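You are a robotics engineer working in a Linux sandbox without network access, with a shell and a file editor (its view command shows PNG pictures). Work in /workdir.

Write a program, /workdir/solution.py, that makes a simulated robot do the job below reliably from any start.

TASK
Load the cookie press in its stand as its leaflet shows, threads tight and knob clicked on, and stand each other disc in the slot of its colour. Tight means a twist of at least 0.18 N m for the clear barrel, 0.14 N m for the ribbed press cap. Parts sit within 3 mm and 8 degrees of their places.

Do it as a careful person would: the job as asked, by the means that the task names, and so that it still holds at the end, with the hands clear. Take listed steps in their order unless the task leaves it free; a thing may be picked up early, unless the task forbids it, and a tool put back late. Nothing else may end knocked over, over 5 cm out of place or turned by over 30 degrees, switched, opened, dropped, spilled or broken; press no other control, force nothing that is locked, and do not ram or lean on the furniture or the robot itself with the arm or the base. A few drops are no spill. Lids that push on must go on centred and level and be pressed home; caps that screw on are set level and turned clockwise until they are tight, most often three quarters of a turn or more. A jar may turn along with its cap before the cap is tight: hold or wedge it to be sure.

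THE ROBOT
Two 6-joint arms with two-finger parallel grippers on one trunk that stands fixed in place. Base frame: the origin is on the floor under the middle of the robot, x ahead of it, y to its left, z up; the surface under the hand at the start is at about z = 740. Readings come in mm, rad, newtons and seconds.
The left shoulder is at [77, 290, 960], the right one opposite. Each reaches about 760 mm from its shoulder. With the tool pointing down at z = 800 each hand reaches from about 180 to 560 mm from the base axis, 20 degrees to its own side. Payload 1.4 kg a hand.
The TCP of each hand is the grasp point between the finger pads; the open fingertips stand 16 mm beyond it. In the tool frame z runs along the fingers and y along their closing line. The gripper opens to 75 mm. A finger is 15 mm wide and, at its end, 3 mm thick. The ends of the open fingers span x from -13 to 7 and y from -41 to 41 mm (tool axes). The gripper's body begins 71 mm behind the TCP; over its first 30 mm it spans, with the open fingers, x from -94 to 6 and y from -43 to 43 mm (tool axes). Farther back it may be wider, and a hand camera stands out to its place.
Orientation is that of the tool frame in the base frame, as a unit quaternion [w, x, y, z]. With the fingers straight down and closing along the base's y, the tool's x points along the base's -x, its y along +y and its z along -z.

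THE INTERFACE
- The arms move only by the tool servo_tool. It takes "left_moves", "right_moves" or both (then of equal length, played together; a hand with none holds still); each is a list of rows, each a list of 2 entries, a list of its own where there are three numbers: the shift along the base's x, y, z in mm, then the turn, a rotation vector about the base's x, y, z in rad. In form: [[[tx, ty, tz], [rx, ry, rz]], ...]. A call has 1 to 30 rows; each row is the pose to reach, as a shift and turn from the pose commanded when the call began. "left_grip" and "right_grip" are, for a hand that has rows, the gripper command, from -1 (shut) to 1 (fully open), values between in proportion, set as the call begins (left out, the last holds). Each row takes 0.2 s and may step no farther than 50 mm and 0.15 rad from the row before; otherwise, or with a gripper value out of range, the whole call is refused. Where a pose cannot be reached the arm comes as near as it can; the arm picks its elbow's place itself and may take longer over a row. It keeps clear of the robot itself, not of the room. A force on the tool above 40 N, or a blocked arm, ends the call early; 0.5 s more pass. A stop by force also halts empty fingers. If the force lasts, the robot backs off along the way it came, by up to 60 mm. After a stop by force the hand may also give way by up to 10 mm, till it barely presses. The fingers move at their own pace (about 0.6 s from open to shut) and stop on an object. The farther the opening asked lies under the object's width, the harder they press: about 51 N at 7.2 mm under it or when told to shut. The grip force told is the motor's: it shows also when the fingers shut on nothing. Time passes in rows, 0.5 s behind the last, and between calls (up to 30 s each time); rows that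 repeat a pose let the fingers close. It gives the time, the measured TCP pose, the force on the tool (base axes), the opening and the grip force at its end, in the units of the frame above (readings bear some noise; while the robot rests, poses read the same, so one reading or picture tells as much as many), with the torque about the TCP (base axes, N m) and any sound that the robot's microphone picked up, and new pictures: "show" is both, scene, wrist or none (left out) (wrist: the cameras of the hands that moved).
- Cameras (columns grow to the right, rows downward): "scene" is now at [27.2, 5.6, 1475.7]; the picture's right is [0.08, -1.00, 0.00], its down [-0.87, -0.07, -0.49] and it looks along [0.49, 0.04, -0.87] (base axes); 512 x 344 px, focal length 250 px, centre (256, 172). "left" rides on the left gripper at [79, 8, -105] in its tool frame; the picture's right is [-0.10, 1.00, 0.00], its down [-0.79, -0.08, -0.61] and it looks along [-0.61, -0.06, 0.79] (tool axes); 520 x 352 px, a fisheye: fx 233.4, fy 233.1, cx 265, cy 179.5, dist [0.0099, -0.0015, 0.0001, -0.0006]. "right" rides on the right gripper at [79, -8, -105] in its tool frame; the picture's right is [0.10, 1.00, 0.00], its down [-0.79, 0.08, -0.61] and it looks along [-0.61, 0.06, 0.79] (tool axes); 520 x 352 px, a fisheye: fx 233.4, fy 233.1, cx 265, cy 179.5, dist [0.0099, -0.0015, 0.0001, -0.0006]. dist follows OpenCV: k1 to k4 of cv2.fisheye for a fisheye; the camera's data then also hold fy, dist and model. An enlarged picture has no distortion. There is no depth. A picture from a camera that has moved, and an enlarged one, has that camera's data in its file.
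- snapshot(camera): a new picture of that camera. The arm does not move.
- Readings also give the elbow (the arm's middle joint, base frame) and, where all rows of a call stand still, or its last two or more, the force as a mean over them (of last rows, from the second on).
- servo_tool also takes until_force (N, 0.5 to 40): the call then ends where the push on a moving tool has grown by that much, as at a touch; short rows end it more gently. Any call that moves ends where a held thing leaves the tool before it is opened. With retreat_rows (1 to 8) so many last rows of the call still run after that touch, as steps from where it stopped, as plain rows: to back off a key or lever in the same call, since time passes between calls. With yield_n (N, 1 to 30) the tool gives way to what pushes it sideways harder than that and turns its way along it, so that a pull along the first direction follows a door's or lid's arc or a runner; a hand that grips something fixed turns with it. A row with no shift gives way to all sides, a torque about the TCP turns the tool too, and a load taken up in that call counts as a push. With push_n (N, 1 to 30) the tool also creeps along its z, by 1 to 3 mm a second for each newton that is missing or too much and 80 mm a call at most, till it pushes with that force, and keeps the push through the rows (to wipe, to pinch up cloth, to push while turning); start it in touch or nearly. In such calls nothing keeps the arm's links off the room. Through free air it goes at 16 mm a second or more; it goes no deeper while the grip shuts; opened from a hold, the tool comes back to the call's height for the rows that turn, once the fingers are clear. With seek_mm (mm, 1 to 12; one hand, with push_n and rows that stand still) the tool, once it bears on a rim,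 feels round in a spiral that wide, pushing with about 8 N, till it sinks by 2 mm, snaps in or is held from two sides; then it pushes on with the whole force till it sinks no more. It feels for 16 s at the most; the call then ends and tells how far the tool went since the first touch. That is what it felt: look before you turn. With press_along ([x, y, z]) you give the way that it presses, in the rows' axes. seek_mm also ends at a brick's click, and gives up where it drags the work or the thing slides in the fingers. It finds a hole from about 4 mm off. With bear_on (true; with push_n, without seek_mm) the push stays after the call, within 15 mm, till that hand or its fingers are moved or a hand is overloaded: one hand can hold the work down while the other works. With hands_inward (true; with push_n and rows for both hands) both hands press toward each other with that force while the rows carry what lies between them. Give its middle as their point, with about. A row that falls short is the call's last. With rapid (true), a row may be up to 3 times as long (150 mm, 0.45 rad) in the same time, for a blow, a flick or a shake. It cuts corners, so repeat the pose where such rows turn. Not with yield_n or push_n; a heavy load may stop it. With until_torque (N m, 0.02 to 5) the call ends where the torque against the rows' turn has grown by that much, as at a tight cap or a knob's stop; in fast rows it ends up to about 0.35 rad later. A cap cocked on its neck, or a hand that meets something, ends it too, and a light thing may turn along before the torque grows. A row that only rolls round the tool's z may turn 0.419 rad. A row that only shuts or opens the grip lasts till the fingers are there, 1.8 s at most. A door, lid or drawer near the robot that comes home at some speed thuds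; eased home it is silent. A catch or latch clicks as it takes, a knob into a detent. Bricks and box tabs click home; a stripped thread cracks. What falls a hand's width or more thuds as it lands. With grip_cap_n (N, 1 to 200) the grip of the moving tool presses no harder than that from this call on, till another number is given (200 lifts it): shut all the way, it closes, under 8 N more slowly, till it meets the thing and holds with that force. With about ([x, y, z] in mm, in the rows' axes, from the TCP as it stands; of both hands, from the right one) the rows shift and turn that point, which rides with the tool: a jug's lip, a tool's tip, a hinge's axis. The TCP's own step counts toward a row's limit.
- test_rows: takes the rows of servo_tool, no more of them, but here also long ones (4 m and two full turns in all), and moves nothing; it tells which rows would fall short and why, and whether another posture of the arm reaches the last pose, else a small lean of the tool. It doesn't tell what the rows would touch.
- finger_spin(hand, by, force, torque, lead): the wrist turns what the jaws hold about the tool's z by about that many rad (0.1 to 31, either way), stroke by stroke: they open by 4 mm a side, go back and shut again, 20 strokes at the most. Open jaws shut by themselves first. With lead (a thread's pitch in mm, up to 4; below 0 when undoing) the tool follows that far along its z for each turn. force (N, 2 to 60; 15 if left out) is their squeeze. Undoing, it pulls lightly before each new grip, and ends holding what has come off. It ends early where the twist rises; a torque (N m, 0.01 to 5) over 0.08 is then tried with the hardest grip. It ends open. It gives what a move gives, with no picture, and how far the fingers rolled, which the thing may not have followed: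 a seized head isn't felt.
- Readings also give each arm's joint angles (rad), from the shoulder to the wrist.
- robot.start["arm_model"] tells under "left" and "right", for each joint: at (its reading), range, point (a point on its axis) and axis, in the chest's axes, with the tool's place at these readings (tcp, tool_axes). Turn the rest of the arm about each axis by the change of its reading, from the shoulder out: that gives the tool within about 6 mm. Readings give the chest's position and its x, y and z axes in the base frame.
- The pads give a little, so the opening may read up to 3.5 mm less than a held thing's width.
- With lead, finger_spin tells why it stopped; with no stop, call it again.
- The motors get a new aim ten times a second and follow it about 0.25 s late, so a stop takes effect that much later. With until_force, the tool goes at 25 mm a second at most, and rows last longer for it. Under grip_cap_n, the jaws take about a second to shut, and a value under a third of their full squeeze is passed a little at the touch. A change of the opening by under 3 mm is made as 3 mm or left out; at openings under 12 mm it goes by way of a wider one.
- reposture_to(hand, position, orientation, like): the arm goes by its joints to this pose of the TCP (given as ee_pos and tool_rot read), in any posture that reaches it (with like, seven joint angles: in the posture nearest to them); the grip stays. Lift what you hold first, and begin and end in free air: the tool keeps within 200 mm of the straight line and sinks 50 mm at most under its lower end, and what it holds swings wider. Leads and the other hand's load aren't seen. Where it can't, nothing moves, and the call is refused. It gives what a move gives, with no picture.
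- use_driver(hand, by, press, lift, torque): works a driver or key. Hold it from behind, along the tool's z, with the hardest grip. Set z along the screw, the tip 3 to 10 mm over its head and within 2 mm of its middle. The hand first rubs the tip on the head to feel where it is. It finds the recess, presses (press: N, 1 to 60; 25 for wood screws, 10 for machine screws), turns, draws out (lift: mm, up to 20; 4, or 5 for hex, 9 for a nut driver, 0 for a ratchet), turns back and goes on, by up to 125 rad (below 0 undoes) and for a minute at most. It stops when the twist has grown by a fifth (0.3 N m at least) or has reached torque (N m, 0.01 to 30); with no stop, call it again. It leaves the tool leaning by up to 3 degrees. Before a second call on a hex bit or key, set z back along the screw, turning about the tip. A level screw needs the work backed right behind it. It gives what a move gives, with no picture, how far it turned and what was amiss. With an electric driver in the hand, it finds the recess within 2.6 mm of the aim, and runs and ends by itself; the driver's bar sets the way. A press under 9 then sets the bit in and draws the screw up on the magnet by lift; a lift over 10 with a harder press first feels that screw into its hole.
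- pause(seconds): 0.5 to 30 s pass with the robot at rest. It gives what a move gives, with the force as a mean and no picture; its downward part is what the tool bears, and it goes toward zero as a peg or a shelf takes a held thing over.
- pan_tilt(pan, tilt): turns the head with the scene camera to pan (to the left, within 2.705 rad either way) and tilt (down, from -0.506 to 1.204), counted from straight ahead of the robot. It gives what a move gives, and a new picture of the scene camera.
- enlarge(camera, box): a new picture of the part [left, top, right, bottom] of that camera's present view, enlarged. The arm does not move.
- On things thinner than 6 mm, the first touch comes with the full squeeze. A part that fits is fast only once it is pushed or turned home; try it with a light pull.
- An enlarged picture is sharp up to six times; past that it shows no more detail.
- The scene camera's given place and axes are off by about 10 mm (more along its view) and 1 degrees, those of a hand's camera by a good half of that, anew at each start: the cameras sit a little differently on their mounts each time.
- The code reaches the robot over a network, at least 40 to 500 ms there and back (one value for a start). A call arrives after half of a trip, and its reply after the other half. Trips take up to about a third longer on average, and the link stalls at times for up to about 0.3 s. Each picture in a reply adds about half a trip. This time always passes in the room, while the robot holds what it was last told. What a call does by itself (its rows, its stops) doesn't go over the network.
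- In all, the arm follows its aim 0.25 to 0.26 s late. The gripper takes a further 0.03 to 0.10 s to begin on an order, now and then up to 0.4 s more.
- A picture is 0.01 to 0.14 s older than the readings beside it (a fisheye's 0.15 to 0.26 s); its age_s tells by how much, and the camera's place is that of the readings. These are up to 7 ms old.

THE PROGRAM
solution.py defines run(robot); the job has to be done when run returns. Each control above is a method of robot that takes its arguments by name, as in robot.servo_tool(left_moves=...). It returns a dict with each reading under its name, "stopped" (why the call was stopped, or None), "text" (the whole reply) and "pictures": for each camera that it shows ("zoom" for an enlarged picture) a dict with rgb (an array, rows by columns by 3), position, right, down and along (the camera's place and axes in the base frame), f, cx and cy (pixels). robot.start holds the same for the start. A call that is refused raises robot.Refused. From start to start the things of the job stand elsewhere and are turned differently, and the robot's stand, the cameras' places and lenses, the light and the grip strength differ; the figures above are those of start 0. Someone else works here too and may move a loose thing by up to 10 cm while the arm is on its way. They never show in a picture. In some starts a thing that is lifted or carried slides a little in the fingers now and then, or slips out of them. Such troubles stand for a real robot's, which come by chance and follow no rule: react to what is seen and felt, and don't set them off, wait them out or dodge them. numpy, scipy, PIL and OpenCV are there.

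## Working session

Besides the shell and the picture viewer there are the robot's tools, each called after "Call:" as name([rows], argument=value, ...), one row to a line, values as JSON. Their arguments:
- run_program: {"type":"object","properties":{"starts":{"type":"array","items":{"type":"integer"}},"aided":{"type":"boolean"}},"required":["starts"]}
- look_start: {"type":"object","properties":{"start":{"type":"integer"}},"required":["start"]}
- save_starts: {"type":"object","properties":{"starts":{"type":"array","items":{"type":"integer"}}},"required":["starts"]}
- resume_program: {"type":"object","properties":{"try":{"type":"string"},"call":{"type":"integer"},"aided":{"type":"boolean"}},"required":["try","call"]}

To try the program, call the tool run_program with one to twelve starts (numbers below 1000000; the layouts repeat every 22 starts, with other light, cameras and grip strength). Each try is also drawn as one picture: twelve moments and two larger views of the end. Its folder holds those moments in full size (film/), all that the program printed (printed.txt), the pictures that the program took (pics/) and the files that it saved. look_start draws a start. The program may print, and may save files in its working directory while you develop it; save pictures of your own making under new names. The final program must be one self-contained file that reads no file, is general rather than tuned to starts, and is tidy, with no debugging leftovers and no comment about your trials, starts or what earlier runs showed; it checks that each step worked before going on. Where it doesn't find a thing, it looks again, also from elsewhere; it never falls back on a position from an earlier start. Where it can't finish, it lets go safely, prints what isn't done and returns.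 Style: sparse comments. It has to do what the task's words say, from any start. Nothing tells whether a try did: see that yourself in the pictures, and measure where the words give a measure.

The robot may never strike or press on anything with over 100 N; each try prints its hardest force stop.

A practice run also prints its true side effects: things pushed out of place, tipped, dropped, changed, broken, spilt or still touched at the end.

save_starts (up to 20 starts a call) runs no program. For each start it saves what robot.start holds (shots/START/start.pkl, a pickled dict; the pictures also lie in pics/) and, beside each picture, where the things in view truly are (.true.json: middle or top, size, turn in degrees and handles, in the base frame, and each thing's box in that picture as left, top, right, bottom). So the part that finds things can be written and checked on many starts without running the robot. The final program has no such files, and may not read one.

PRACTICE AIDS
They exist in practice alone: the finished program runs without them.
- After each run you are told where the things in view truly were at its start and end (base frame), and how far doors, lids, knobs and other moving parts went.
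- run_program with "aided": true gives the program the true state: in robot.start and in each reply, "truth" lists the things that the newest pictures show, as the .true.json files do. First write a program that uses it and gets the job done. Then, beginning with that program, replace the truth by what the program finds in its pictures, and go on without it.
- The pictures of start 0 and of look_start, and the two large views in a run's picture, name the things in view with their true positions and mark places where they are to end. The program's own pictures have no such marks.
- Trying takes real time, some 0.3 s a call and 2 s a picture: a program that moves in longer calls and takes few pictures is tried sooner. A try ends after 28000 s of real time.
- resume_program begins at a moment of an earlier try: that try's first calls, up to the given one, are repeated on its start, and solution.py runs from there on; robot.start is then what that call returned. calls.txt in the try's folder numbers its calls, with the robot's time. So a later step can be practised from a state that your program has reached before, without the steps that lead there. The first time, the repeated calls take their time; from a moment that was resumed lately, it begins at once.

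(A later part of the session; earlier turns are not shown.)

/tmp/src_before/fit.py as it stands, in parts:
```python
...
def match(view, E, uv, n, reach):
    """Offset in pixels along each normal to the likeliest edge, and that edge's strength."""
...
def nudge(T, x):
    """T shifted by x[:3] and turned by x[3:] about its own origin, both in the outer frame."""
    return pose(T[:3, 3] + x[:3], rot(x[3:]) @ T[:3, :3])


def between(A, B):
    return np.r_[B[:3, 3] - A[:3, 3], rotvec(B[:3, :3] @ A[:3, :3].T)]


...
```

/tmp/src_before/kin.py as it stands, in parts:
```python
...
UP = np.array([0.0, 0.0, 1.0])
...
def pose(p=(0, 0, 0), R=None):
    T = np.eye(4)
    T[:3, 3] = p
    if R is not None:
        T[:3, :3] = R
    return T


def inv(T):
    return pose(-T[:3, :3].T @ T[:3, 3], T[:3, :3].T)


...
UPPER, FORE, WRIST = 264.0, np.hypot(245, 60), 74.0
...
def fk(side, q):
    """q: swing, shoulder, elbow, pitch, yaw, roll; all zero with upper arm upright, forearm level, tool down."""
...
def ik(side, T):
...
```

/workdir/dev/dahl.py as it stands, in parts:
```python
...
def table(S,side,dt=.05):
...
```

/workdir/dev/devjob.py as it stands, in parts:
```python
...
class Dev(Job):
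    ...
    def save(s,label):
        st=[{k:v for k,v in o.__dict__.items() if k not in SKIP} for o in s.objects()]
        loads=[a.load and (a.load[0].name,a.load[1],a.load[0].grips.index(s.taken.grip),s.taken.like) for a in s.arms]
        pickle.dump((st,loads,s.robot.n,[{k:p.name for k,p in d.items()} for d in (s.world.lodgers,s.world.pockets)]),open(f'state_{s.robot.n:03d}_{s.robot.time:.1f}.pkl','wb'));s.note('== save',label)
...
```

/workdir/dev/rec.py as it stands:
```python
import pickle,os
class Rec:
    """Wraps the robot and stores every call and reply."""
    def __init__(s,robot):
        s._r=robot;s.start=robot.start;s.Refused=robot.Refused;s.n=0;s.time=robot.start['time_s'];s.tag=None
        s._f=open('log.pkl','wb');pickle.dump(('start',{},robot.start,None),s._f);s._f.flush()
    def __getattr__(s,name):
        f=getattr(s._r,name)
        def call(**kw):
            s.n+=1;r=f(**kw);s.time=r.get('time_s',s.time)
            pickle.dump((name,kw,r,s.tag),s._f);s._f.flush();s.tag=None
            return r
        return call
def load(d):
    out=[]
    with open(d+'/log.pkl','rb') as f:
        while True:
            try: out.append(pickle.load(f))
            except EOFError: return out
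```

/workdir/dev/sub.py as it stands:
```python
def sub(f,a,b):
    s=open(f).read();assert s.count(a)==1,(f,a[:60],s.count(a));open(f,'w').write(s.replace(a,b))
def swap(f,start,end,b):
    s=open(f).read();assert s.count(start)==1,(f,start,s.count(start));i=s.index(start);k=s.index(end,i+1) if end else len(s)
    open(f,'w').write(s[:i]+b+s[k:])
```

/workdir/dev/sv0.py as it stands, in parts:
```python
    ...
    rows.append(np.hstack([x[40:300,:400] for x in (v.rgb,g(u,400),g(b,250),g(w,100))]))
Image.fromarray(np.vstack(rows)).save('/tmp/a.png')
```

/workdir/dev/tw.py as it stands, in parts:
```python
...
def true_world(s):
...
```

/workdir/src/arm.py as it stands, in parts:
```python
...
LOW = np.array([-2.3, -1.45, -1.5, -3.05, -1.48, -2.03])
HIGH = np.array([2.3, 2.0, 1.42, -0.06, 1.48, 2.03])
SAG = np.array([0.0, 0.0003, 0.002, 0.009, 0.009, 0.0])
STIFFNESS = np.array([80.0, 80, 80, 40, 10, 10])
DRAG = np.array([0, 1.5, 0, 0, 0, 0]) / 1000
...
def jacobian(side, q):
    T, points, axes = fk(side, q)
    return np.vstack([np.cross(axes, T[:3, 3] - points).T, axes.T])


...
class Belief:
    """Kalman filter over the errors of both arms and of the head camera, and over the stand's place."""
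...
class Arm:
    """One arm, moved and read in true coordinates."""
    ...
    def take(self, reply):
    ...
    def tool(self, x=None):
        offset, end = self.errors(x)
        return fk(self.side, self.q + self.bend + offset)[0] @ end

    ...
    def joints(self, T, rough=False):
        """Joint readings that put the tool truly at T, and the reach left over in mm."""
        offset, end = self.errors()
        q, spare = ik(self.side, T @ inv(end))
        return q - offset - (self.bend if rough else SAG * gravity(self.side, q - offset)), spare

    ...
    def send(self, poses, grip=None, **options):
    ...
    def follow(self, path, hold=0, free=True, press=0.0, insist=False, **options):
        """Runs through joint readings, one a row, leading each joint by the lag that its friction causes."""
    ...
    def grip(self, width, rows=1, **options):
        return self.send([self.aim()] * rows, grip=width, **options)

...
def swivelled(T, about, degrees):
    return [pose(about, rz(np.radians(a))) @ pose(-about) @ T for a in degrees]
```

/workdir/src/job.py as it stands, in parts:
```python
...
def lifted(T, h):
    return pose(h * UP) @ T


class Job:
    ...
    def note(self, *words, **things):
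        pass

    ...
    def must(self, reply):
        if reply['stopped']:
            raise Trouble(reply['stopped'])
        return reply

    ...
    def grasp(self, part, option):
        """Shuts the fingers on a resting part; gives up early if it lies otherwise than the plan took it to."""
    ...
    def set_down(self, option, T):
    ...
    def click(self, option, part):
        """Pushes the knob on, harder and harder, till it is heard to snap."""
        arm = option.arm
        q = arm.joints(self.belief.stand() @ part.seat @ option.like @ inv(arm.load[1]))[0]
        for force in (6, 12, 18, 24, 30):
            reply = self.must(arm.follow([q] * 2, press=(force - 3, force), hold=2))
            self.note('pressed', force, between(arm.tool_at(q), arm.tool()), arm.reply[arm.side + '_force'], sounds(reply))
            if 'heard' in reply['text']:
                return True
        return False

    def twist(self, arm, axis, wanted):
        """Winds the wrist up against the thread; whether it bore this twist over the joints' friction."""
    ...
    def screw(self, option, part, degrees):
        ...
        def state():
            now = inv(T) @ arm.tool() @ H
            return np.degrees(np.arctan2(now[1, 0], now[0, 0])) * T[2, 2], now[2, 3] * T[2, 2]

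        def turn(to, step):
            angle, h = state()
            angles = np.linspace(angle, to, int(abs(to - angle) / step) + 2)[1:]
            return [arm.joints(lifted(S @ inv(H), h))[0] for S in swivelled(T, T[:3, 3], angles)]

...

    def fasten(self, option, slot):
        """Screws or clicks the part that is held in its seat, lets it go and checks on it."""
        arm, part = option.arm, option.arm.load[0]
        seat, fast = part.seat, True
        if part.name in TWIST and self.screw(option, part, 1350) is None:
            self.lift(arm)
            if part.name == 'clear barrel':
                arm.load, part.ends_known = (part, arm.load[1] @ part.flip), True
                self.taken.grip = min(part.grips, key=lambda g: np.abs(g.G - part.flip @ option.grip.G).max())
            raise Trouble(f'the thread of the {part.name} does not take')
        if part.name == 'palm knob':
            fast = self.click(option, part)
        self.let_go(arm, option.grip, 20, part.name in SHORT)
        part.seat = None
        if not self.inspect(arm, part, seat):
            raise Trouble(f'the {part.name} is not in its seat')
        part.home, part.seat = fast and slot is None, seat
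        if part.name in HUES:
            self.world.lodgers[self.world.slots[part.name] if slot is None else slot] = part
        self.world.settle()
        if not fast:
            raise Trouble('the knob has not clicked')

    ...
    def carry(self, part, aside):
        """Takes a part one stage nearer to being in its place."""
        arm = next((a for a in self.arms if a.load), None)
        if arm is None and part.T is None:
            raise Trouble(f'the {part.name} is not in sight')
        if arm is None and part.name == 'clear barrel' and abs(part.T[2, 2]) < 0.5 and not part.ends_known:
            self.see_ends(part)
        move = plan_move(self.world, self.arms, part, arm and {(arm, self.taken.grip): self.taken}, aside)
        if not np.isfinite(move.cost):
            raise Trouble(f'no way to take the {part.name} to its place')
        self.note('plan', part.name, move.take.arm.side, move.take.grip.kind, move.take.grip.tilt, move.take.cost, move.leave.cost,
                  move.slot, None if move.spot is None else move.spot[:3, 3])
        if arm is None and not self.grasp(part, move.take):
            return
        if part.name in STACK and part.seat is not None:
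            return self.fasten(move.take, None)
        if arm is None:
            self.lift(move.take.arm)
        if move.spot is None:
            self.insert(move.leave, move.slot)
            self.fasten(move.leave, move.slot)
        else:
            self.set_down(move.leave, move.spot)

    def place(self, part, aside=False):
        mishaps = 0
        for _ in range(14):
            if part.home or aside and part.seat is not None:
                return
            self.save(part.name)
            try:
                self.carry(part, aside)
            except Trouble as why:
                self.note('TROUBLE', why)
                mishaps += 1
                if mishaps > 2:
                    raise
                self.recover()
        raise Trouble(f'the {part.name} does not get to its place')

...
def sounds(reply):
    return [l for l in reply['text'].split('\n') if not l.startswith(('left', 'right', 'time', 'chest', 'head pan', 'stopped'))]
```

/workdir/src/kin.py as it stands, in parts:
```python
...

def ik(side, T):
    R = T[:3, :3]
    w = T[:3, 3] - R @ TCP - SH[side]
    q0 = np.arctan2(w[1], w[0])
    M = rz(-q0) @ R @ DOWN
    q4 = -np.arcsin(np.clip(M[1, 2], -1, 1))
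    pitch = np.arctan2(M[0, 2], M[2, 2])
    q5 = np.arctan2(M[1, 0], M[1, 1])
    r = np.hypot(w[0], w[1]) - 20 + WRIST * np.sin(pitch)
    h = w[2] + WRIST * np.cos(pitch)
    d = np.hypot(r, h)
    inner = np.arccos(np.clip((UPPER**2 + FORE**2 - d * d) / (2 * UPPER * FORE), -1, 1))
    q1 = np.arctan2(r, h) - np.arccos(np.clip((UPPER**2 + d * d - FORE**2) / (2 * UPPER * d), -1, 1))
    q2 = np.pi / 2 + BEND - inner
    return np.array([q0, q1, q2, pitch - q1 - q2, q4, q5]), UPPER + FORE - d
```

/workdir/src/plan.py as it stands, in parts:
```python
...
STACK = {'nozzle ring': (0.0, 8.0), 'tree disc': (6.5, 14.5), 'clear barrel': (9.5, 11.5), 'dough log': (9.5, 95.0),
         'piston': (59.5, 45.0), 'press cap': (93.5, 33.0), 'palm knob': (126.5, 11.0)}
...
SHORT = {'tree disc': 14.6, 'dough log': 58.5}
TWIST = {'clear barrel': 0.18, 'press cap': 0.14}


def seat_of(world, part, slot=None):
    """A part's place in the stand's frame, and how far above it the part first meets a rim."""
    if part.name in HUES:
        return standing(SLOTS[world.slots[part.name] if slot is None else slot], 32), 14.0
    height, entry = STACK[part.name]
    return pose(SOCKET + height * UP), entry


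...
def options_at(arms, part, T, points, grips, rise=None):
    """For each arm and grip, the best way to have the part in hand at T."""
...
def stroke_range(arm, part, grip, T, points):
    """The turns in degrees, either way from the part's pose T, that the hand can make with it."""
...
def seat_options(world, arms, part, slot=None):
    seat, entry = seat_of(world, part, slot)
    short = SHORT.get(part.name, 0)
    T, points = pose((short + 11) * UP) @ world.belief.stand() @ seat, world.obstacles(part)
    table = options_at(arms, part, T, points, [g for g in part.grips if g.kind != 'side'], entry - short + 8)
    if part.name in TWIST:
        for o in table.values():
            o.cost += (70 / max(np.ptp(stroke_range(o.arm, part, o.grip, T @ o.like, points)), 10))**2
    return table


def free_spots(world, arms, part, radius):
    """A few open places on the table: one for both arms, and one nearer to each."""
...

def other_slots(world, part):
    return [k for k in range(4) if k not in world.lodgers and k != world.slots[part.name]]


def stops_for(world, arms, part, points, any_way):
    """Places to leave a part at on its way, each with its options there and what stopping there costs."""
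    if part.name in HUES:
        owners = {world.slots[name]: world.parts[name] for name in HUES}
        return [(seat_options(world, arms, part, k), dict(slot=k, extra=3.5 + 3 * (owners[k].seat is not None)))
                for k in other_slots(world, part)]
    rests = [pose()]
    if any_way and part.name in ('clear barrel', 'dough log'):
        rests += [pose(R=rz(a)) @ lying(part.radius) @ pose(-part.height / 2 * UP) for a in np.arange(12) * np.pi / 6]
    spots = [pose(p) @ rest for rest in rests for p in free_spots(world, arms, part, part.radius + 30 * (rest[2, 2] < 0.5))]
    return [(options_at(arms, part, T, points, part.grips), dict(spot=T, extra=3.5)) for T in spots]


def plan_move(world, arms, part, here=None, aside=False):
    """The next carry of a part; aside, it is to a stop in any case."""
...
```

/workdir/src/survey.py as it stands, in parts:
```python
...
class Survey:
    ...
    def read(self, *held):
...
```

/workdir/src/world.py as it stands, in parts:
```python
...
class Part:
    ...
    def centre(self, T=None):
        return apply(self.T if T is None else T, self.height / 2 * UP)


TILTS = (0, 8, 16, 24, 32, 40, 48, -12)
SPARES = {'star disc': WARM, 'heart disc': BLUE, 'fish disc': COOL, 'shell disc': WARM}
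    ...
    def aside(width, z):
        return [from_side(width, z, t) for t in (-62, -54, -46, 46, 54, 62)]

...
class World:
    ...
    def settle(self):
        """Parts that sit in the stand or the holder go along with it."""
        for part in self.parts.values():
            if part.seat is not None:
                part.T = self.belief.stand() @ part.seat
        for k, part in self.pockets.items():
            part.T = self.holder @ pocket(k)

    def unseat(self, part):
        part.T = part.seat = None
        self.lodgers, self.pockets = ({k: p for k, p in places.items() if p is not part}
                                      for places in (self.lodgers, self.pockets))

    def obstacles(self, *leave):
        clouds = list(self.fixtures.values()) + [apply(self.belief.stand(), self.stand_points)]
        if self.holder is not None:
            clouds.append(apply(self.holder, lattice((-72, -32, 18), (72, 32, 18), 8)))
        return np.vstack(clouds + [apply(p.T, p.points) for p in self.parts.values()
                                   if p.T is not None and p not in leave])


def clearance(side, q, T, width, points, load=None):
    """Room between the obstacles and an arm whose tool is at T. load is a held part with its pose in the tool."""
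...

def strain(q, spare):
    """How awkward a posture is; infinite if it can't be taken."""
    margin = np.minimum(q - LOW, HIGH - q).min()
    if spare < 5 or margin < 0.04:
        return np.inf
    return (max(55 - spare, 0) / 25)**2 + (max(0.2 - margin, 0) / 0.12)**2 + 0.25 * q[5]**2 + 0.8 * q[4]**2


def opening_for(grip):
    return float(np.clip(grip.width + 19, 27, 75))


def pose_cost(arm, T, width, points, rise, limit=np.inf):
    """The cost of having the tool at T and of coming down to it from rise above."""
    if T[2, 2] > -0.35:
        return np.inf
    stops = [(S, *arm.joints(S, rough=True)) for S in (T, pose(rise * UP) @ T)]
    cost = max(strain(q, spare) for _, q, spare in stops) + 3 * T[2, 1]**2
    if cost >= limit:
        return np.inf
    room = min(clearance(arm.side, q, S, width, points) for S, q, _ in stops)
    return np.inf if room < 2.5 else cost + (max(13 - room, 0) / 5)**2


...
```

```bash
cd /workdir && . dev/env && cat > /tmp/e.py <<'E'
from sub import *
sub('src/kin.py','def ik(side, T):\n','def ik(side, T, slack=0.0):\n    """Joint angles for a pose, drawn in to keep some slack in the elbow, and the reach left over in mm."""\n')
sub('src/kin.py','''    d = np.hypot(r, h)
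''','''    d = min(np.hypot(r, h), UPPER + FORE - slack)
''')
sub('src/kin.py','UPPER + FORE - d\n','UPPER + FORE - np.hypot(r, h)\n')
sub('src/arm.py','q, spare = ik(self.side, T @ inv(end))','q, spare = ik(self.side, T @ inv(end), 2.0)')
sub('src/world.py','TILTS = (0, 8, 16, 24, 32, 40, 48, -12)','TILTS = (0, 8, 16, 24, 32, 38, 44, 48, 52, -12)')
swap('src/world.py','def strain(q, spare):','def opening_for','''def strain(q, spare):
    """How awkward a posture is; infinite if it can't be taken."""
    margin = np.minimum(q - LOW, HIGH - q).min()
    if spare < 1 or margin < 0.04:
        return np.inf
    stretch = (max(55 - spare, 0) / 25)**2 + (max(9 - spare, 0) / 4)**2
    return stretch + (max(0.2 - margin, 0) / 0.12)**2 + 0.25 * q[5]**2 + 0.8 * q[4]**2


''')
sub('src/world.py','''    stops = [(S, *arm.joints(S, rough=True)) for S in (T, pose(rise * UP) @ T)]
    cost = max(strain(q, spare) for _, q, spare in stops) + 3 * T[2, 1]**2
''','''    stops = [(S, *arm.joints(S, rough=True)) for S in (T, pose(rise * UP) @ T)]
    cost = max(strain(q, spare + 5 * i) for i, (_, q, spare) in enumerate(stops)) + 3 * T[2, 1]**2
''')
swap('src/plan.py','def other_slots(world, part):','def stops_for','''def other_slots(world, part):
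    """The free slots in which a disc may wait: not its own, nor the one that is needed to clear its own."""
    k = world.slots[part.name]
    while world.lodgers.get(k, part) is not part:
        k = world.slots[world.lodgers[k].name]
    return [j for j in range(4) if j not in world.lodgers and j != k]


''')
open('src/plan.py','a').write('''

def in_the_way(world, arms, part):
    """The loose parts that had better go before the hand goes for this one."""
    def cost(gone):
        options = options_at(arms, part, part.T, world.obstacles(part, *gone), part.grips).values()
        return min((o.cost for o in options), default=99) + 2.5 * len(gone)

    distance = {p: np.linalg.norm(p.centre() - part.centre()) for p in world.parts.values()
                if p is not part and p.T is not None and p.seat is None}
    gone = [p for p in sorted(distance, key=distance.get) if distance[p] < 280] if cost([]) > 5 else []
    for p in gone[::-1]:
        gone = min([q for q in gone if q is not p], gone, key=cost)
    return min([], gone, key=cost)
''')
swap('src/job.py','        def turn(to, step):','    def fasten','''        def turn(to, step, h):
            angles = np.linspace(state()[0], to, int(abs(to - state()[0]) / step) + 2)[1:]
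            return [arm.joints(lifted(S @ inv(H), h))[0] for S in swivelled(T, T[:3, 3], angles)]

        turned, height = 0, state()[1]
        for _ in range(40):
            start, h = state()
            reply = arm.follow(turn(last, 6.5, h), **(dict(press=4, until_torque=0.25) if degrees > 0 else {}))
            self.note('stroke', between(T, arm.tool() @ H), reply['stopped'], 100 * np.array(reply[arm.side + '_wrist_torque']), reply[arm.side + '_force'], sounds(reply))
            tight = degrees > 0 and reply['stopped'] and self.twist(arm, T[:3, 3], TWIST[part.name] + 0.18)
            turned += abs(state()[0] - start)
            if tight or turned > abs(degrees):
                return turned if tight else None
            if abs(state()[0] - last) < 15:
                arm.send([fk(arm.side, arm.q)[0]] * 2, grip=opening_for(grip) - 6, grip_cap_n=200)
                self.must(arm.follow(turn(first, 7.8, max(height - np.sign(degrees) * PITCH * turned / 360, 0))))
                arm.grip(0, grip_cap_n=part.force)

''')
sub('src/plan.py',"TWIST = {'clear barrel': 0.18, 'press cap': 0.14}\n","TWIST = {'clear barrel': 0.18, 'press cap': 0.14}\nPITCH = 3.0\n")
E
python3 /tmp/e.py && cat > /tmp/d.py <<'E'
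from tw import *
import time
for s in range(22):
    W,arms=true_world(s);out=[]
    t=time.time()
    for n in STACK:
        p=W.parts[n]
        g=in_the_way(W,arms,p)
        for q in g: W.unseat(q)
        m=plan_move(W,arms,p)
        out.append('%s%s %s'%(n.split()[-1][:4],[q.name[:4] for q in g] or '', '%.1f/%s%d%s'%(m.cost,m.take.arm.side[0],m.take.grip.tilt,'>' if m.spot is not None else '') if m.take else 'NONE'))
        p.seat=seat_of(W,p)[0];p.home=True;W.settle()
    print(s,' '.join(out),'%.0fs'%(time.time()-t),flush=True)
E
python3 /tmp/d.py
```

```text
0 ring 0.1/r8 disc 1.4/l24 barr 8.3/l-62> log 1.2/r24 pist 0.4/r16 cap 0.5/r16 knob 0.3/r16 13s
1 ring 1.8/l32 disc 2.4/l32 barr 2.8/l52 log 5.5/r0> pist 5.5/r8> cap 13.9/r48> knob 5.8/r16> 5s
2 ring 6.4/l52 disc 0.8/l16 barr 6.1/l52 log 1.2/r24 pist 1.0/r24 cap 0.9/r24 knob 0.9/r24 6s
3 ring 0.1/l0 disc 0.2/l0 barr 5.9/l-62> log 2.3/l52 pist 0.3/l16 cap 0.4/l8 knob 1.1/l24 6s
4 ring 0.5/l16 disc 0.1/l0 barr 6.8/l-62> log 2.8/r52 pist 1.8/l52 cap 0.1/l0 knob 0.3/l16 6s
5 ring 0.1/l0 disc 0.1/l0 barr 6.5/l-62> log 0.7/r16 pist 0.8/r16 cap 2.1/l-12 knob 0.7/r16 7s
6 ring 0.2/r8 disc 1.4/l24 barr 4.4/r52 log 0.6/r16 pist 0.4/r16 cap 0.4/r16 knob 1.3/r32 5s
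7 ring 0.1/l0 disc 0.1/l0 barr 4.1/l52 log 1.9/r32 pist 1.0/l24 cap 1.6/r32 knob 1.3/l32 5s
8 ring 0.9/l24 disc 0.4/r8 barr 5.8/l-62> log 0.2/r0 pist 0.1/r8 cap 0.2/r0 knob 0.1/r8 7s
9 ring 0.1/l8 disc 0.4/l8 barr 3.4/l52 log 0.6/r16 pist 0.3/r16 cap 0.8/r24 knob 1.8/r38 5s
10 ring 0.0/l0 disc 0.1/l0 barr 5.3/l-62> log 2.2/r32 pist 1.1/l24 cap 0.1/l0 knob 1.8/r38 6s
11 ring 0.6/l16 disc 0.6/l8 barr 8.0/l-62> log 1.9/r32 pist 1.3/r32 cap 1.6/r32 knob 1.3/r32 11s
12 ring 0.8/l16 disc 1.3/l24 barr 6.9/l-62> log 0.0/r0 pist 0.7/r24 cap 0.1/r0 knob 0.0/r0 6s
13 ring 0.1/l0 disc 0.1/l0 barr 8.0/l-62> log 1.6/r24 pist 1.3/r32 cap 0.2/l8 knob 0.7/l24 12s
14 ring 2.0/l38 disc 1.3/l24 barr 6.3/l-62> log 1.7/r24 pist 0.7/r24 cap 2.4/r48 knob 1.8/r52 5s
15 ring 0.3/l8 disc 0.1/l0 barr 5.9/l-62> log 1.8/r32 pist 1.3/r32 cap 0.2/l8 knob 1.3/r32 6s
16 ring 0.9/l16 disc 0.1/l0 barr 3.1/l52 log 1.5/r24 pist 1.1/r24 cap 0.9/r24 knob 0.7/r24 4s
17 ring 0.1/l0 disc 0.1/l0 barr 4.7/l62> log 1.8/r-12 pist 0.8/r24 cap 0.9/r24 knob 0.1/l8 7s
18 ring 0.1/l0 disc 0.1/l0 barr 8.0/l-62> log 1.9/r32 pist 1.3/r32 cap 1.5/r32 knob 1.3/r32 12s
19 ring 2.1/l38 disc 0.7/r8 barr 4.2/l52 log 0.8/r16 pist 0.7/r24 cap 0.5/r16 knob 0.6/r16 4s
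20 ring 0.9/r24 disc 3.0/l52 barr 6.2/l62> log 1.0/r8 pist 0.3/r16 cap 0.2/r8 knob 0.3/r8 6s
21 ring 3.8/r38 disc 0.4/l-12 barr 6.7/l-62> log 1.2/r24 pist 0.1/l8 cap 6.2/l38 knob 0.1/l8 8s
```

```bash
cd /workdir && . dev/env && awk '$1>=268 && $1<=292' runs/024_start10/notes.txt | cut -c1-170; python3 - <<'E'
from rec import load
log=load('/workdir/runs/024_start10')
for i in range(272,286):
    k,kw,r,t=log[i]
    tr={x['name']:x for x in r.get('truth') or []}
    print(i,k,[(n[:12],tr[n]['centre'],tr[n].get('tilt')) for n in ('slate press stand','clear barrel','black palm knob') if n in tr])
E
```

```text
273   510 poised 1.51 [1.2 -0.9 2.3|0.9 -0.6 0.0]
274   512 dipped [-0.2 -1.6 -3.1|0.5 0.1 0.1] [-3.1, -3.3, -0.2]
275   513 down [0.1 -0.5 1.9|0.3 0.0 0.0] [1.2, 0.9, 2.9] []
276   514 pressed [-0.1 0.2 1.2|0.3 -0.1 0.1] [-0.2, -1.1, 5.1] []
277   516 pressed 6 [-0.8 0.5 -0.1|0.2 -0.1 -0.0] [1.1, 0.7, 8.0] []
278   517 pressed 12 [-0.6 1.5 -2.0|0.4 -0.2 0.3] [-1.6, -2.3, 13.1] []
279   519 pressed 18 [6.8 7.3 -2.6|2.4 -1.6 -0.1] [-4.4, -4.0, 17.4] ['heard: snap']
283   523 stand sup 0.77/105 [-0.3 1.2 0.3|0.0 -0.0 0.2]
283   523 seated palm knob sup 0.85/82 [-1.0 -0.9 1.1|-0.0 0.2 -0.0]
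283   523 == save heart disc
283   523 plan heart disc left faces 0 0.37 0.15 None None
286   537 stand sup 0.57/85 [1.4 -0.2 1.8|-0.2 -0.2 0.5]
286   537 stand sup 0.61/91 [1.5 -0.1 1.7|-0.2 -0.2 0.7]
289   542 at grasp [-0.1 -0.3 0.0|0.0 -0.1 -0.1]
290   545 gripped 2.50 18.10 [-0.1 -1.1 -0.0|-0.2 -0.1 -0.2]
272 servo_tool [('slate press ', [410.0, 39.0, 755.0], 0), ('clear barrel', [412.0, 124.0, 819.0], 0), ('black palm k', [413.0, 126.0, 915.0], 1)]
273 servo_tool [('slate press ', [410.0, 39.0, 755.0], 0), ('clear barrel', [412.0, 124.0, 819.0], 0), ('black palm k', [415.0, 124.0, 915.0], 1)]
274 servo_tool [('slate press ', [410.0, 39.0, 755.0], 0), ('clear barrel', [412.0, 124.0, 819.0], 0), ('black palm k', [413.0, 123.0, 909.0], 0)]
275 servo_tool [('slate press ', [410.0, 39.0, 755.0], 0), ('clear barrel', [412.0, 124.0, 819.0], 0), ('black palm k', [413.0, 125.0, 903.0], 0)]
276 servo_tool [('slate press ', [410.0, 39.0, 755.0], 0), ('clear barrel', [412.0, 124.0, 820.0], 0), ('black palm k', [413.0, 125.0, 903.0], 0)]
277 servo_tool [('slate press ', [410.0, 39.0, 755.0], 0), ('clear barrel', [412.0, 124.0, 820.0], 0), ('black palm k', [413.0, 125.0, 902.0], 0)]
278 servo_tool [('slate press ', [410.0, 39.0, 755.0], 0), ('clear barrel', [412.0, 124.0, 820.0], 1), ('black palm k', [414.0, 126.0, 902.0], 1)]
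279 servo_tool [('slate press ', [410.0, 39.0, 755.0], 0), ('clear barrel', [415.0, 127.0, 822.0], 5), ('black palm k', [422.0, 132.0, 904.0], 5)]
280 servo_tool [('slate press ', [410.0, 39.0, 755.0], 0), ('clear barrel', [416.0, 128.0, 822.0], 6), ('black palm k', [423.0, 134.0, 904.0], 6)]
281 servo_tool [('slate press ', [410.0, 39.0, 755.0], 0), ('clear barrel', [412.0, 124.0, 819.0], 0), ('black palm k', [412.0, 124.0, 902.0], 0)]
282 servo_tool [('slate press ', [410.0, 39.0, 755.0], 0), ('clear barrel', [412.0, 124.0, 819.0], 0), ('black palm k', [412.0, 124.0, 902.0], 0)]
283 enlarge [('slate press ', [410.0, 39.0, 755.0], 0), ('clear barrel', [412.0, 124.0, 819.0], 0), ('black palm k', [412.0, 124.0, 902.0], 0)]
284 servo_tool [('slate press ', [410.0, 39.0, 755.0], 0), ('clear barrel', [412.0, 124.0, 819.0], 0), ('black palm k', [412.0, 124.0, 902.0], 0)]
285 servo_tool [('slate press ', [410.0, 39.0, 755.0], 0), ('clear barrel', [412.0, 124.0, 819.0], 0), ('black palm k', [412.0, 124.0, 902.0], 0)]
```

```bash
cd /workdir && . dev/env && cat > /tmp/k.py <<'E'
import sys;sys.path[:0]=['/workdir/src']
from job import *
from rec import load
import glob,re
np.set_printoptions(precision=1,suppress=True,linewidth=200)
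for d in sorted(glob.glob('/workdir/runs/02[34]_start*')):
    L=open(d+'/notes.txt').read().split('\n')
    pl=[l for l in L if 'plan palm knob' in l]
    if not pl: continue
    side,tilt=pl[-1].split()[5],pl[-1].split()[7]
    log=load(d)
    out=[]
    for l in L:
        m=re.match(r' *(\d+) +\d+ pressed (\d+) \[(\S+) (\S+) (\S+)\|',l)
        if m and int(m[2])>=12:
            r=log[int(m[1])][2];p=np.array(r[side+'_ee_pos']);u=(p-SH[side])*[1,1,0];D=np.linalg.norm(u);u/=D;v=np.cross(UP,u)
            F=np.array(r[side+'_force']);M=np.array(r[side+'_wrist_torque']);dd=np.array(m.groups()[2:],float)
            out.append('%s: d %.1f %.1f %.1f F %.1f %.1f %.1f M %.2f %.2f%s'%(m[2],dd@u,dd@v,dd[2],F@u,F@v,F[2],M@u,M@v,'*' if 'snap' in l else ''))
    if out: print(d[-11:],side[0],tilt,'%.0f'%D,' | '.join(out))
E
python3 /tmp/k.py; cat dev/stiff.py | head -30
```

```text
import sys;sys.path[:0]=['/workdir/src','/workdir/dev']
from arm import *
from rec import load
np.set_printoptions(precision=3,suppress=True,linewidth=200)
L=load(sys.argv[1])
class R: start=L[0][2]
for side in('left','right'):
    a=Arm(R,side,Belief());cmd=None;D=[];Tq=[]
    for n,kw,r,t in L[1:]:
        if n=='reposture_to' and kw['hand']==side:
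            w,x,y,z=kw['orientation'];cmd=pose(kw['position'],Rotation.from_quat([x,y,z,w]).as_matrix())
        elif n=='servo_tool' and side+'_moves' in kw:
            cmd=nudge(cmd,np.ravel(kw[side+'_moves'][-1]))
        else: continue
        a.take(r);J=jacobian(side,a.q).copy();J[:3]/=1000
        tau=J.T@np.r_[r[side+'_force'],r[side+'_wrist_torque']]
        d=ik(side,cmd)[0]-a.q;D.append(d);Tq.append(tau)
        print(side,d*1000,tau,r[side+'_force'])
    D=np.array(D);Tq=np.array(Tq)
    for j in range(6):
        c=np.polyfit(D[:,j],Tq[:,j],1);print(j,c,np.std(Tq[:,j]-np.polyval(c,D[:,j])))
print(r['text'])Traceback (most recent call last):
  File "/tmp/k.py", line 7, in <module>
    L=open(d+'/notes.txt').read().split('\n')
      ~~~~^^^^^^^^^^^^^^^^
FileNotFoundError: [Errno 2] No such file or directory: '/workdir/runs/023_start0/notes.txt'
```

```bash
cd /workdir && . dev/env && sed -i 's/02\[34\]_start/024_start/' /tmp/k.py && python3 /tmp/k.py
```

```text
/024_start0 r 16 454 12: d -1.0 0.1 -1.9 F -2.3 1.1 12.7 M -0.00 0.07 | 18: d -1.4 -0.0 -3.4 F 0.1 0.0 21.0 M 0.01 0.09*
024_start10 r 40 557 12: d 0.8 1.4 -2.0 F -2.8 -0.3 13.1 M -0.01 0.09 | 18: d 10.0 -0.5 -2.6 F -5.9 0.8 17.4 M 0.08 0.05*
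024_start11 r 32 527 12: d -1.0 0.4 -3.4 F -1.4 -0.9 14.3 M -0.05 0.16 | 18: d -0.6 0.2 -4.8 F -0.6 0.1 22.2 M -0.04 0.22*
024_start12 r 0 334 12: d -1.6 0.0 -1.2 F -0.2 0.3 12.2 M -0.03 -0.18 | 18: d -1.7 -0.2 -1.6 F -0.2 0.1 19.5 M -0.05 -0.41*
024_start14 r 48 341 12: d 2.5 0.2 -1.9 F -0.8 0.1 13.7 M 0.03 0.13 | 18: d 4.7 0.2 -3.3 F -4.3 0.6 14.5 M 0.06 0.15 | 24: d 3.1 0.6 -7.2 F -3.8 0.2 17.9 M 0.08 0.16*
024_start20 r 16 429 12: d -0.6 -0.5 -3.7 F 0.5 -0.3 12.7 M 0.02 0.09 | 18: d -1.4 -0.9 -4.3 F 1.1 -1.2 18.8 M -0.02 0.09*
/024_start4 l 16 382 12: d -0.6 -0.2 -2.0 F -2.4 -0.2 12.7 M 0.01 -0.03 | 18: d -1.1 0.4 -2.3 F -1.5 -0.6 19.6 M -0.08 -0.02*
/024_start5 r 16 464 12: d -1.3 -0.2 -1.4 F -3.3 -0.7 16.2 M 0.04 0.08*
/024_start8 r 8 387 12: d -1.0 -0.7 -1.0 F 0.7 0.2 14.9 M -0.07 -0.09 | 18: d -1.4 -0.6 -1.3 F -2.3 -0.6 19.9 M -0.04 -0.29*
```

```bash
cd /workdir && . dev/env && cat > /tmp/k2.py <<'E'
import sys;sys.path[:0]=['/workdir/src','/workdir/dev']
from arm import *
from rec import load
import re
np.set_printoptions(precision=2,suppress=True,linewidth=200)
for s in (10,14,11,0):
  d='/workdir/runs/024_start%d'%s;L=load(d)
  want=[int(l.split()[0]) for l in open(d+'/notes.txt') if re.match(r' *\d+ +\d+ pressed \d',l)]
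  class R: start=L[0][2]
  side='right';a=Arm(R,side,Belief());cmd=None
  for i,(n,kw,r,t) in enumerate(L):
        if n=='reposture_to' and kw['hand']==side:
            w,x,y,z=kw['orientation'];cmd=pose(kw['position'],Rotation.from_quat([x,y,z,w]).as_matrix())
        elif n=='servo_tool' and side+'_moves' in kw:
            cmd=nudge(cmd,np.ravel(kw[side+'_moves'][-1]))
        else: continue
        a.take(r)
        if i in want:
            J=jacobian(side,a.q).copy();J[:3]/=1000
            tau=-J.T@np.r_[r[side+'_force'],r[side+'_wrist_torque']]
            dq=ik(side,cmd)[0]-a.q
            print(s,i,'q',a.q[1:4],'dq',dq[1:4]*1000,'tau',tau[1:4],'K',tau[1:4]/dq[1:4],'want',(jacobian(side,a.q)[2]*-1e-3)[1:4])
E
python3 /tmp/k2.py
```

```text
10 277 q [ 0.66 -0.25 -1.09] dq [60.01  1.03 42.01] tau [4.16 3.12 1.08] K [  69.25 3036.23   25.75] want [0.53 0.36 0.12]
10 278 q [ 0.66 -0.25 -1.1 ] dq [96.61 24.09 69.42] tau [6.68 3.98 0.85] K [ 69.17 165.19  12.2 ] want [0.53 0.37 0.12]
10 279 q [ 0.67 -0.23 -1.16] dq [130.65  36.67 150.12] tau [9.   4.94 0.92] K [ 68.85 134.66   6.12] want [0.54 0.37 0.13]
14 268 q [-0.21  0.9  -1.51] dq [28.08 35.35 31.65] tau [2.37 2.32 0.69] K [84.27 65.63 21.77] want [0.32 0.37 0.15]
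14 269 q [-0.21  0.92 -1.55] dq [47.42 48.09 88.03] tau [4.22 4.77 1.77] K [89.02 99.21 20.13] want [0.32 0.37 0.15]
14 270 q [-0.2   0.91 -1.56] dq [ 61.83  51.99 121.6 ] tau [4.32 3.94 1.19] K [69.8  75.8   9.81] want [0.32 0.37 0.15]
14 271 q [-0.19  0.93 -1.57] dq [ 66.18  68.43 157.78] tau [5.38 5.29 1.78] K [81.35 77.36 11.27] want [0.32 0.37 0.15]
11 309 q [ 0.68 -0.36 -0.88] dq [51.29 32.21 15.86] tau [5.39 4.04 1.31] K [105.14 125.45  82.43] want [0.51 0.34 0.09]
11 310 q [ 0.68 -0.35 -0.89] dq [89.02 55.81 47.97] tau [7.03 4.36 0.8 ] K [78.98 78.18 16.71] want [0.51 0.34 0.09]
11 311 q [ 0.68 -0.35 -0.89] dq [124.5   80.74  64.72] tau [11.03  7.21  1.64] K [88.56 89.25 25.38] want [0.51 0.34 0.09]
0 303 q [ 0.62 -0.33 -0.58] dq [48.43 12.06 -4.26] tau [ 3.13  1.66 -0.24] K [ 64.56 137.51  56.34] want [0.43 0.28 0.03]
0 304 q [ 0.63 -0.34 -0.58] dq [73.5  36.96  4.62] tau [ 5.35  2.89 -0.28] K [ 72.77  78.22 -61.07] want [0.43 0.28 0.03]
0 305 q [ 0.63 -0.33 -0.58] dq [107.87  63.9    2.77] tau [9.03 5.8  0.51] K [ 83.69  90.79 184.56] want [0.43 0.28 0.03]
```

```bash
cd /workdir && . dev/env && cat > /tmp/k3.py <<'E'
import sys;sys.path[:0]=['/workdir/src','/workdir/dev']
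from arm import *
from rec import load
import re,glob
import matplotlib;matplotlib.use('Agg');import matplotlib.pyplot as plt
D=[];TT=[]
for d in glob.glob('/workdir/runs/024_start*'):
  L=load(d)
  class R: start=L[0][2]
  for side in('left','right'):
    a=Arm(R,side,Belief());cmd=None
    for i,(n,kw,r,t) in enumerate(L):
        if n=='reposture_to' and kw['hand']==side:
            w,x,y,z=kw['orientation'];cmd=pose(kw['position'],Rotation.from_quat([x,y,z,w]).as_matrix());continue
        elif n=='servo_tool' and side+'_moves' in kw:
            cmd=nudge(cmd,np.ravel(kw[side+'_moves'][-1]))
        else: continue
        rows=kw[side+'_moves']
        if r['stopped'] or len(rows)<2 or rows[-1]!=rows[-2]: continue
        a.take(r)
        J=jacobian(side,a.q).copy();J[:3]/=1000
        TT.append(-J.T@np.r_[r[side+'_force'],r[side+'_wrist_torque']]);D.append(ik(side,cmd)[0]-a.q)
D=np.array(D);TT=np.array(TT);np.savez('/tmp/k3.npz',D=D,T=TT)
f,ax=plt.subplots(2,3,figsize=(13,7))
for j,x in enumerate(ax.flat):
    x.plot(D[:,j]*1000,TT[:,j],'.',ms=3);l=np.array(x.get_xlim());x.plot(l,l*STIFFNESS[j]/1000,'r',lw=.5);x.set_title(str(j))
plt.tight_layout();plt.savefig('/tmp/a.png',dpi=80)
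E
python3 /tmp/k3.py 2>&1 | tail -3
```

```text
    import matplotlib;matplotlib.use('Agg');import matplotlib.pyplot as plt
    ^^^^^^^^^^^^^^^^^
ModuleNotFoundError: No module named 'matplotlib'
```

```bash
cd /workdir && . dev/env && sed -i '/matplotlib/d; /plt\./d; /x\.plot/d; /^for j,x in/d' /tmp/k3.py && cat >> /tmp/k3.py <<'E'
for j in range(6):
    e=np.array([-200,-100,-60,-40,-25,-15,-8,0,8,15,25,40,60,100,200])/1000
    print(j,' '.join('%.0f:%.2f±%.2f(%d)'%(D[m,j].mean()*1000,TT[m,j].mean(),TT[m,j].std(),m.sum()) for a,b in zip(e,e[1:]) for m in [(D[:,j]>a)&(D[:,j]<=b)] if m.sum()>1))
E
python3 /tmp/k3.py 2>&1 | tail -6
```

```text
0 -9:-0.24±0.33(32) -4:-0.10±0.29(339) 4:0.12±0.30(312) 9:0.30±0.37(30)
1 -27:-0.49±0.77(11) -19:-0.31±0.76(69) -12:0.08±0.79(41) -4:0.38±0.74(36) 5:0.22±0.67(94) 12:0.30±0.65(220) 19:0.57±0.85(162) 29:1.54±1.14(59) 43:2.65±0.77(10) 79:6.13±1.35(7) 121:9.68±0.95(3)
2 -42:-2.96±0.26(2) -28:-1.14±1.10(14) -18:-0.85±1.18(55) -12:-0.80±1.11(82) -3:-0.24±0.99(136) 4:0.36±0.84(233) 11:0.71±0.89(123) 19:1.47±1.00(51) 30:2.00±1.25(10) 52:4.15±0.46(3) 68:5.71±1.03(4)
3 -29:-0.08±1.03(15) -19:0.13±0.75(101) -11:0.06±0.73(173) -4:-0.05±0.73(178) 4:-0.34±0.70(112) 11:-0.39±0.76(69) 19:-0.50±0.98(46) 29:-0.28±0.93(13) 42:-0.44±1.52(2) 67:1.25±0.40(2) 136:1.06±0.14(2)
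4 -32:-0.05±0.14(3) -17:-0.09±0.12(19) -11:-0.01±0.14(104) -4:-0.00±0.11(255) 4:0.02±0.12(231) 11:0.00±0.13(85) 18:-0.00±0.13(14)
5 -65:-0.47±0.08(4) -50:-0.34±0.14(23) -33:-0.26±0.14(21) -20:-0.13±0.14(10) -11:-0.03±0.08(65) -4:-0.03±0.07(306) 3:0.02±0.07(249) 10:0.06±0.11(35)
```

```bash
cd /workdir && . dev/env && cat > /tmp/e.py <<'E'
from sub import *
sub('src/arm.py','STIFFNESS = np.array([80.0, 80, 80, 40, 10, 10])','STIFFNESS = np.array([80.0, 80, 80, 10, 10, 10])')
sub('src/job.py','for force in (6, 12, 18, 24, 30):','for force in (6, 11, 15, 18, 22, 26, 31):')
sub('src/plan.py','''    if part.name in TWIST:
        for o in table.values():
            o.cost += (70 / max(np.ptp(stroke_range(o.arm, part, o.grip, T @ o.like, points)), 10))**2
''','''    for o in table.values():
        if part.name in TWIST:
            o.cost += (70 / max(np.ptp(stroke_range(o.arm, part, o.grip, T @ o.like, points)), 10))**2
        if part.name in (*TWIST, 'palm knob'):
            o.cost += (o.grip.tilt / 40)**4
''')
sub('src/job.py','''        move = plan_move(self.world, self.arms, part, arm and''','''        if arm is None and not aside and part.name in STACK and (others := in_the_way(self.world, self.arms, part)):
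            return self.place(others[0], aside=True)
        move = plan_move(self.world, self.arms, part, arm and''')
sub('src/job.py','''            self.set_down(move.leave, move.spot)
''','''            self.set_down(move.leave, move.spot)
        return True
''')
sub('src/job.py','''        """Takes a part one stage nearer to being in its place."""''','''        """Takes a part one stage nearer to its place, or aside. True if it was carried anywhere."""''')
sub('src/job.py','''        if arm is None and not self.grasp(part, move.take):
            return
''','''        if arm is None and not self.grasp(part, move.take):
            return False
''')
sub('src/job.py','''            if part.home or aside and part.seat is not None:
                return
            self.save(part.name)
            try:
                self.carry(part, aside)
''','''            self.save(part.name)
            try:
                if part.home or self.carry(part, aside) and aside:
                    return
''')
E
python3 /tmp/e.py && cat > /tmp/d.py <<'E'
from tw import *
W,arms=true_world(1)
p=W.parts['press cap']
for gone in [[]]+[[W.pockets[k] for k in g] for g in ([0],[1],[0,1],[1,2],[0,1,2],[0,1,2,3])]:
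    o=options_at(arms,p,p.T,W.obstacles(p,*gone),p.grips)
    print(len(gone),[(x.arm.side[0],x.grip.tilt,round(x.cost,1),round(x.arm.joints(p.T@x.like@x.grip.G)[1]),round(clearance(x.arm.side,x.arm.joints(p.T@x.like@x.grip.G)[0],p.T@x.like@x.grip.G,75,W.obstacles(p,*gone)))) for x in o.values()])
E
python3 /tmp/d.py
```

```text
0 [('r', 48, np.float64(6.6), 5, 12)]
1 [('r', 48, np.float64(6.6), 5, 12)]
1 [('r', 48, np.float64(6.6), 5, 12)]
2 [('r', 44, np.float64(8.0), 12, 3), ('r', 48, np.float64(6.6), 5, 12)]
2 [('r', 44, np.float64(6.5), 22, 4), ('r', 48, np.float64(6.6), 5, 12)]
3 [('r', 44, np.float64(6.5), 22, 4), ('r', 48, np.float64(6.6), 5, 12)]
4 [('r', 44, np.float64(6.5), 22, 4), ('r', 48, np.float64(6.6), 5, 12)]
```

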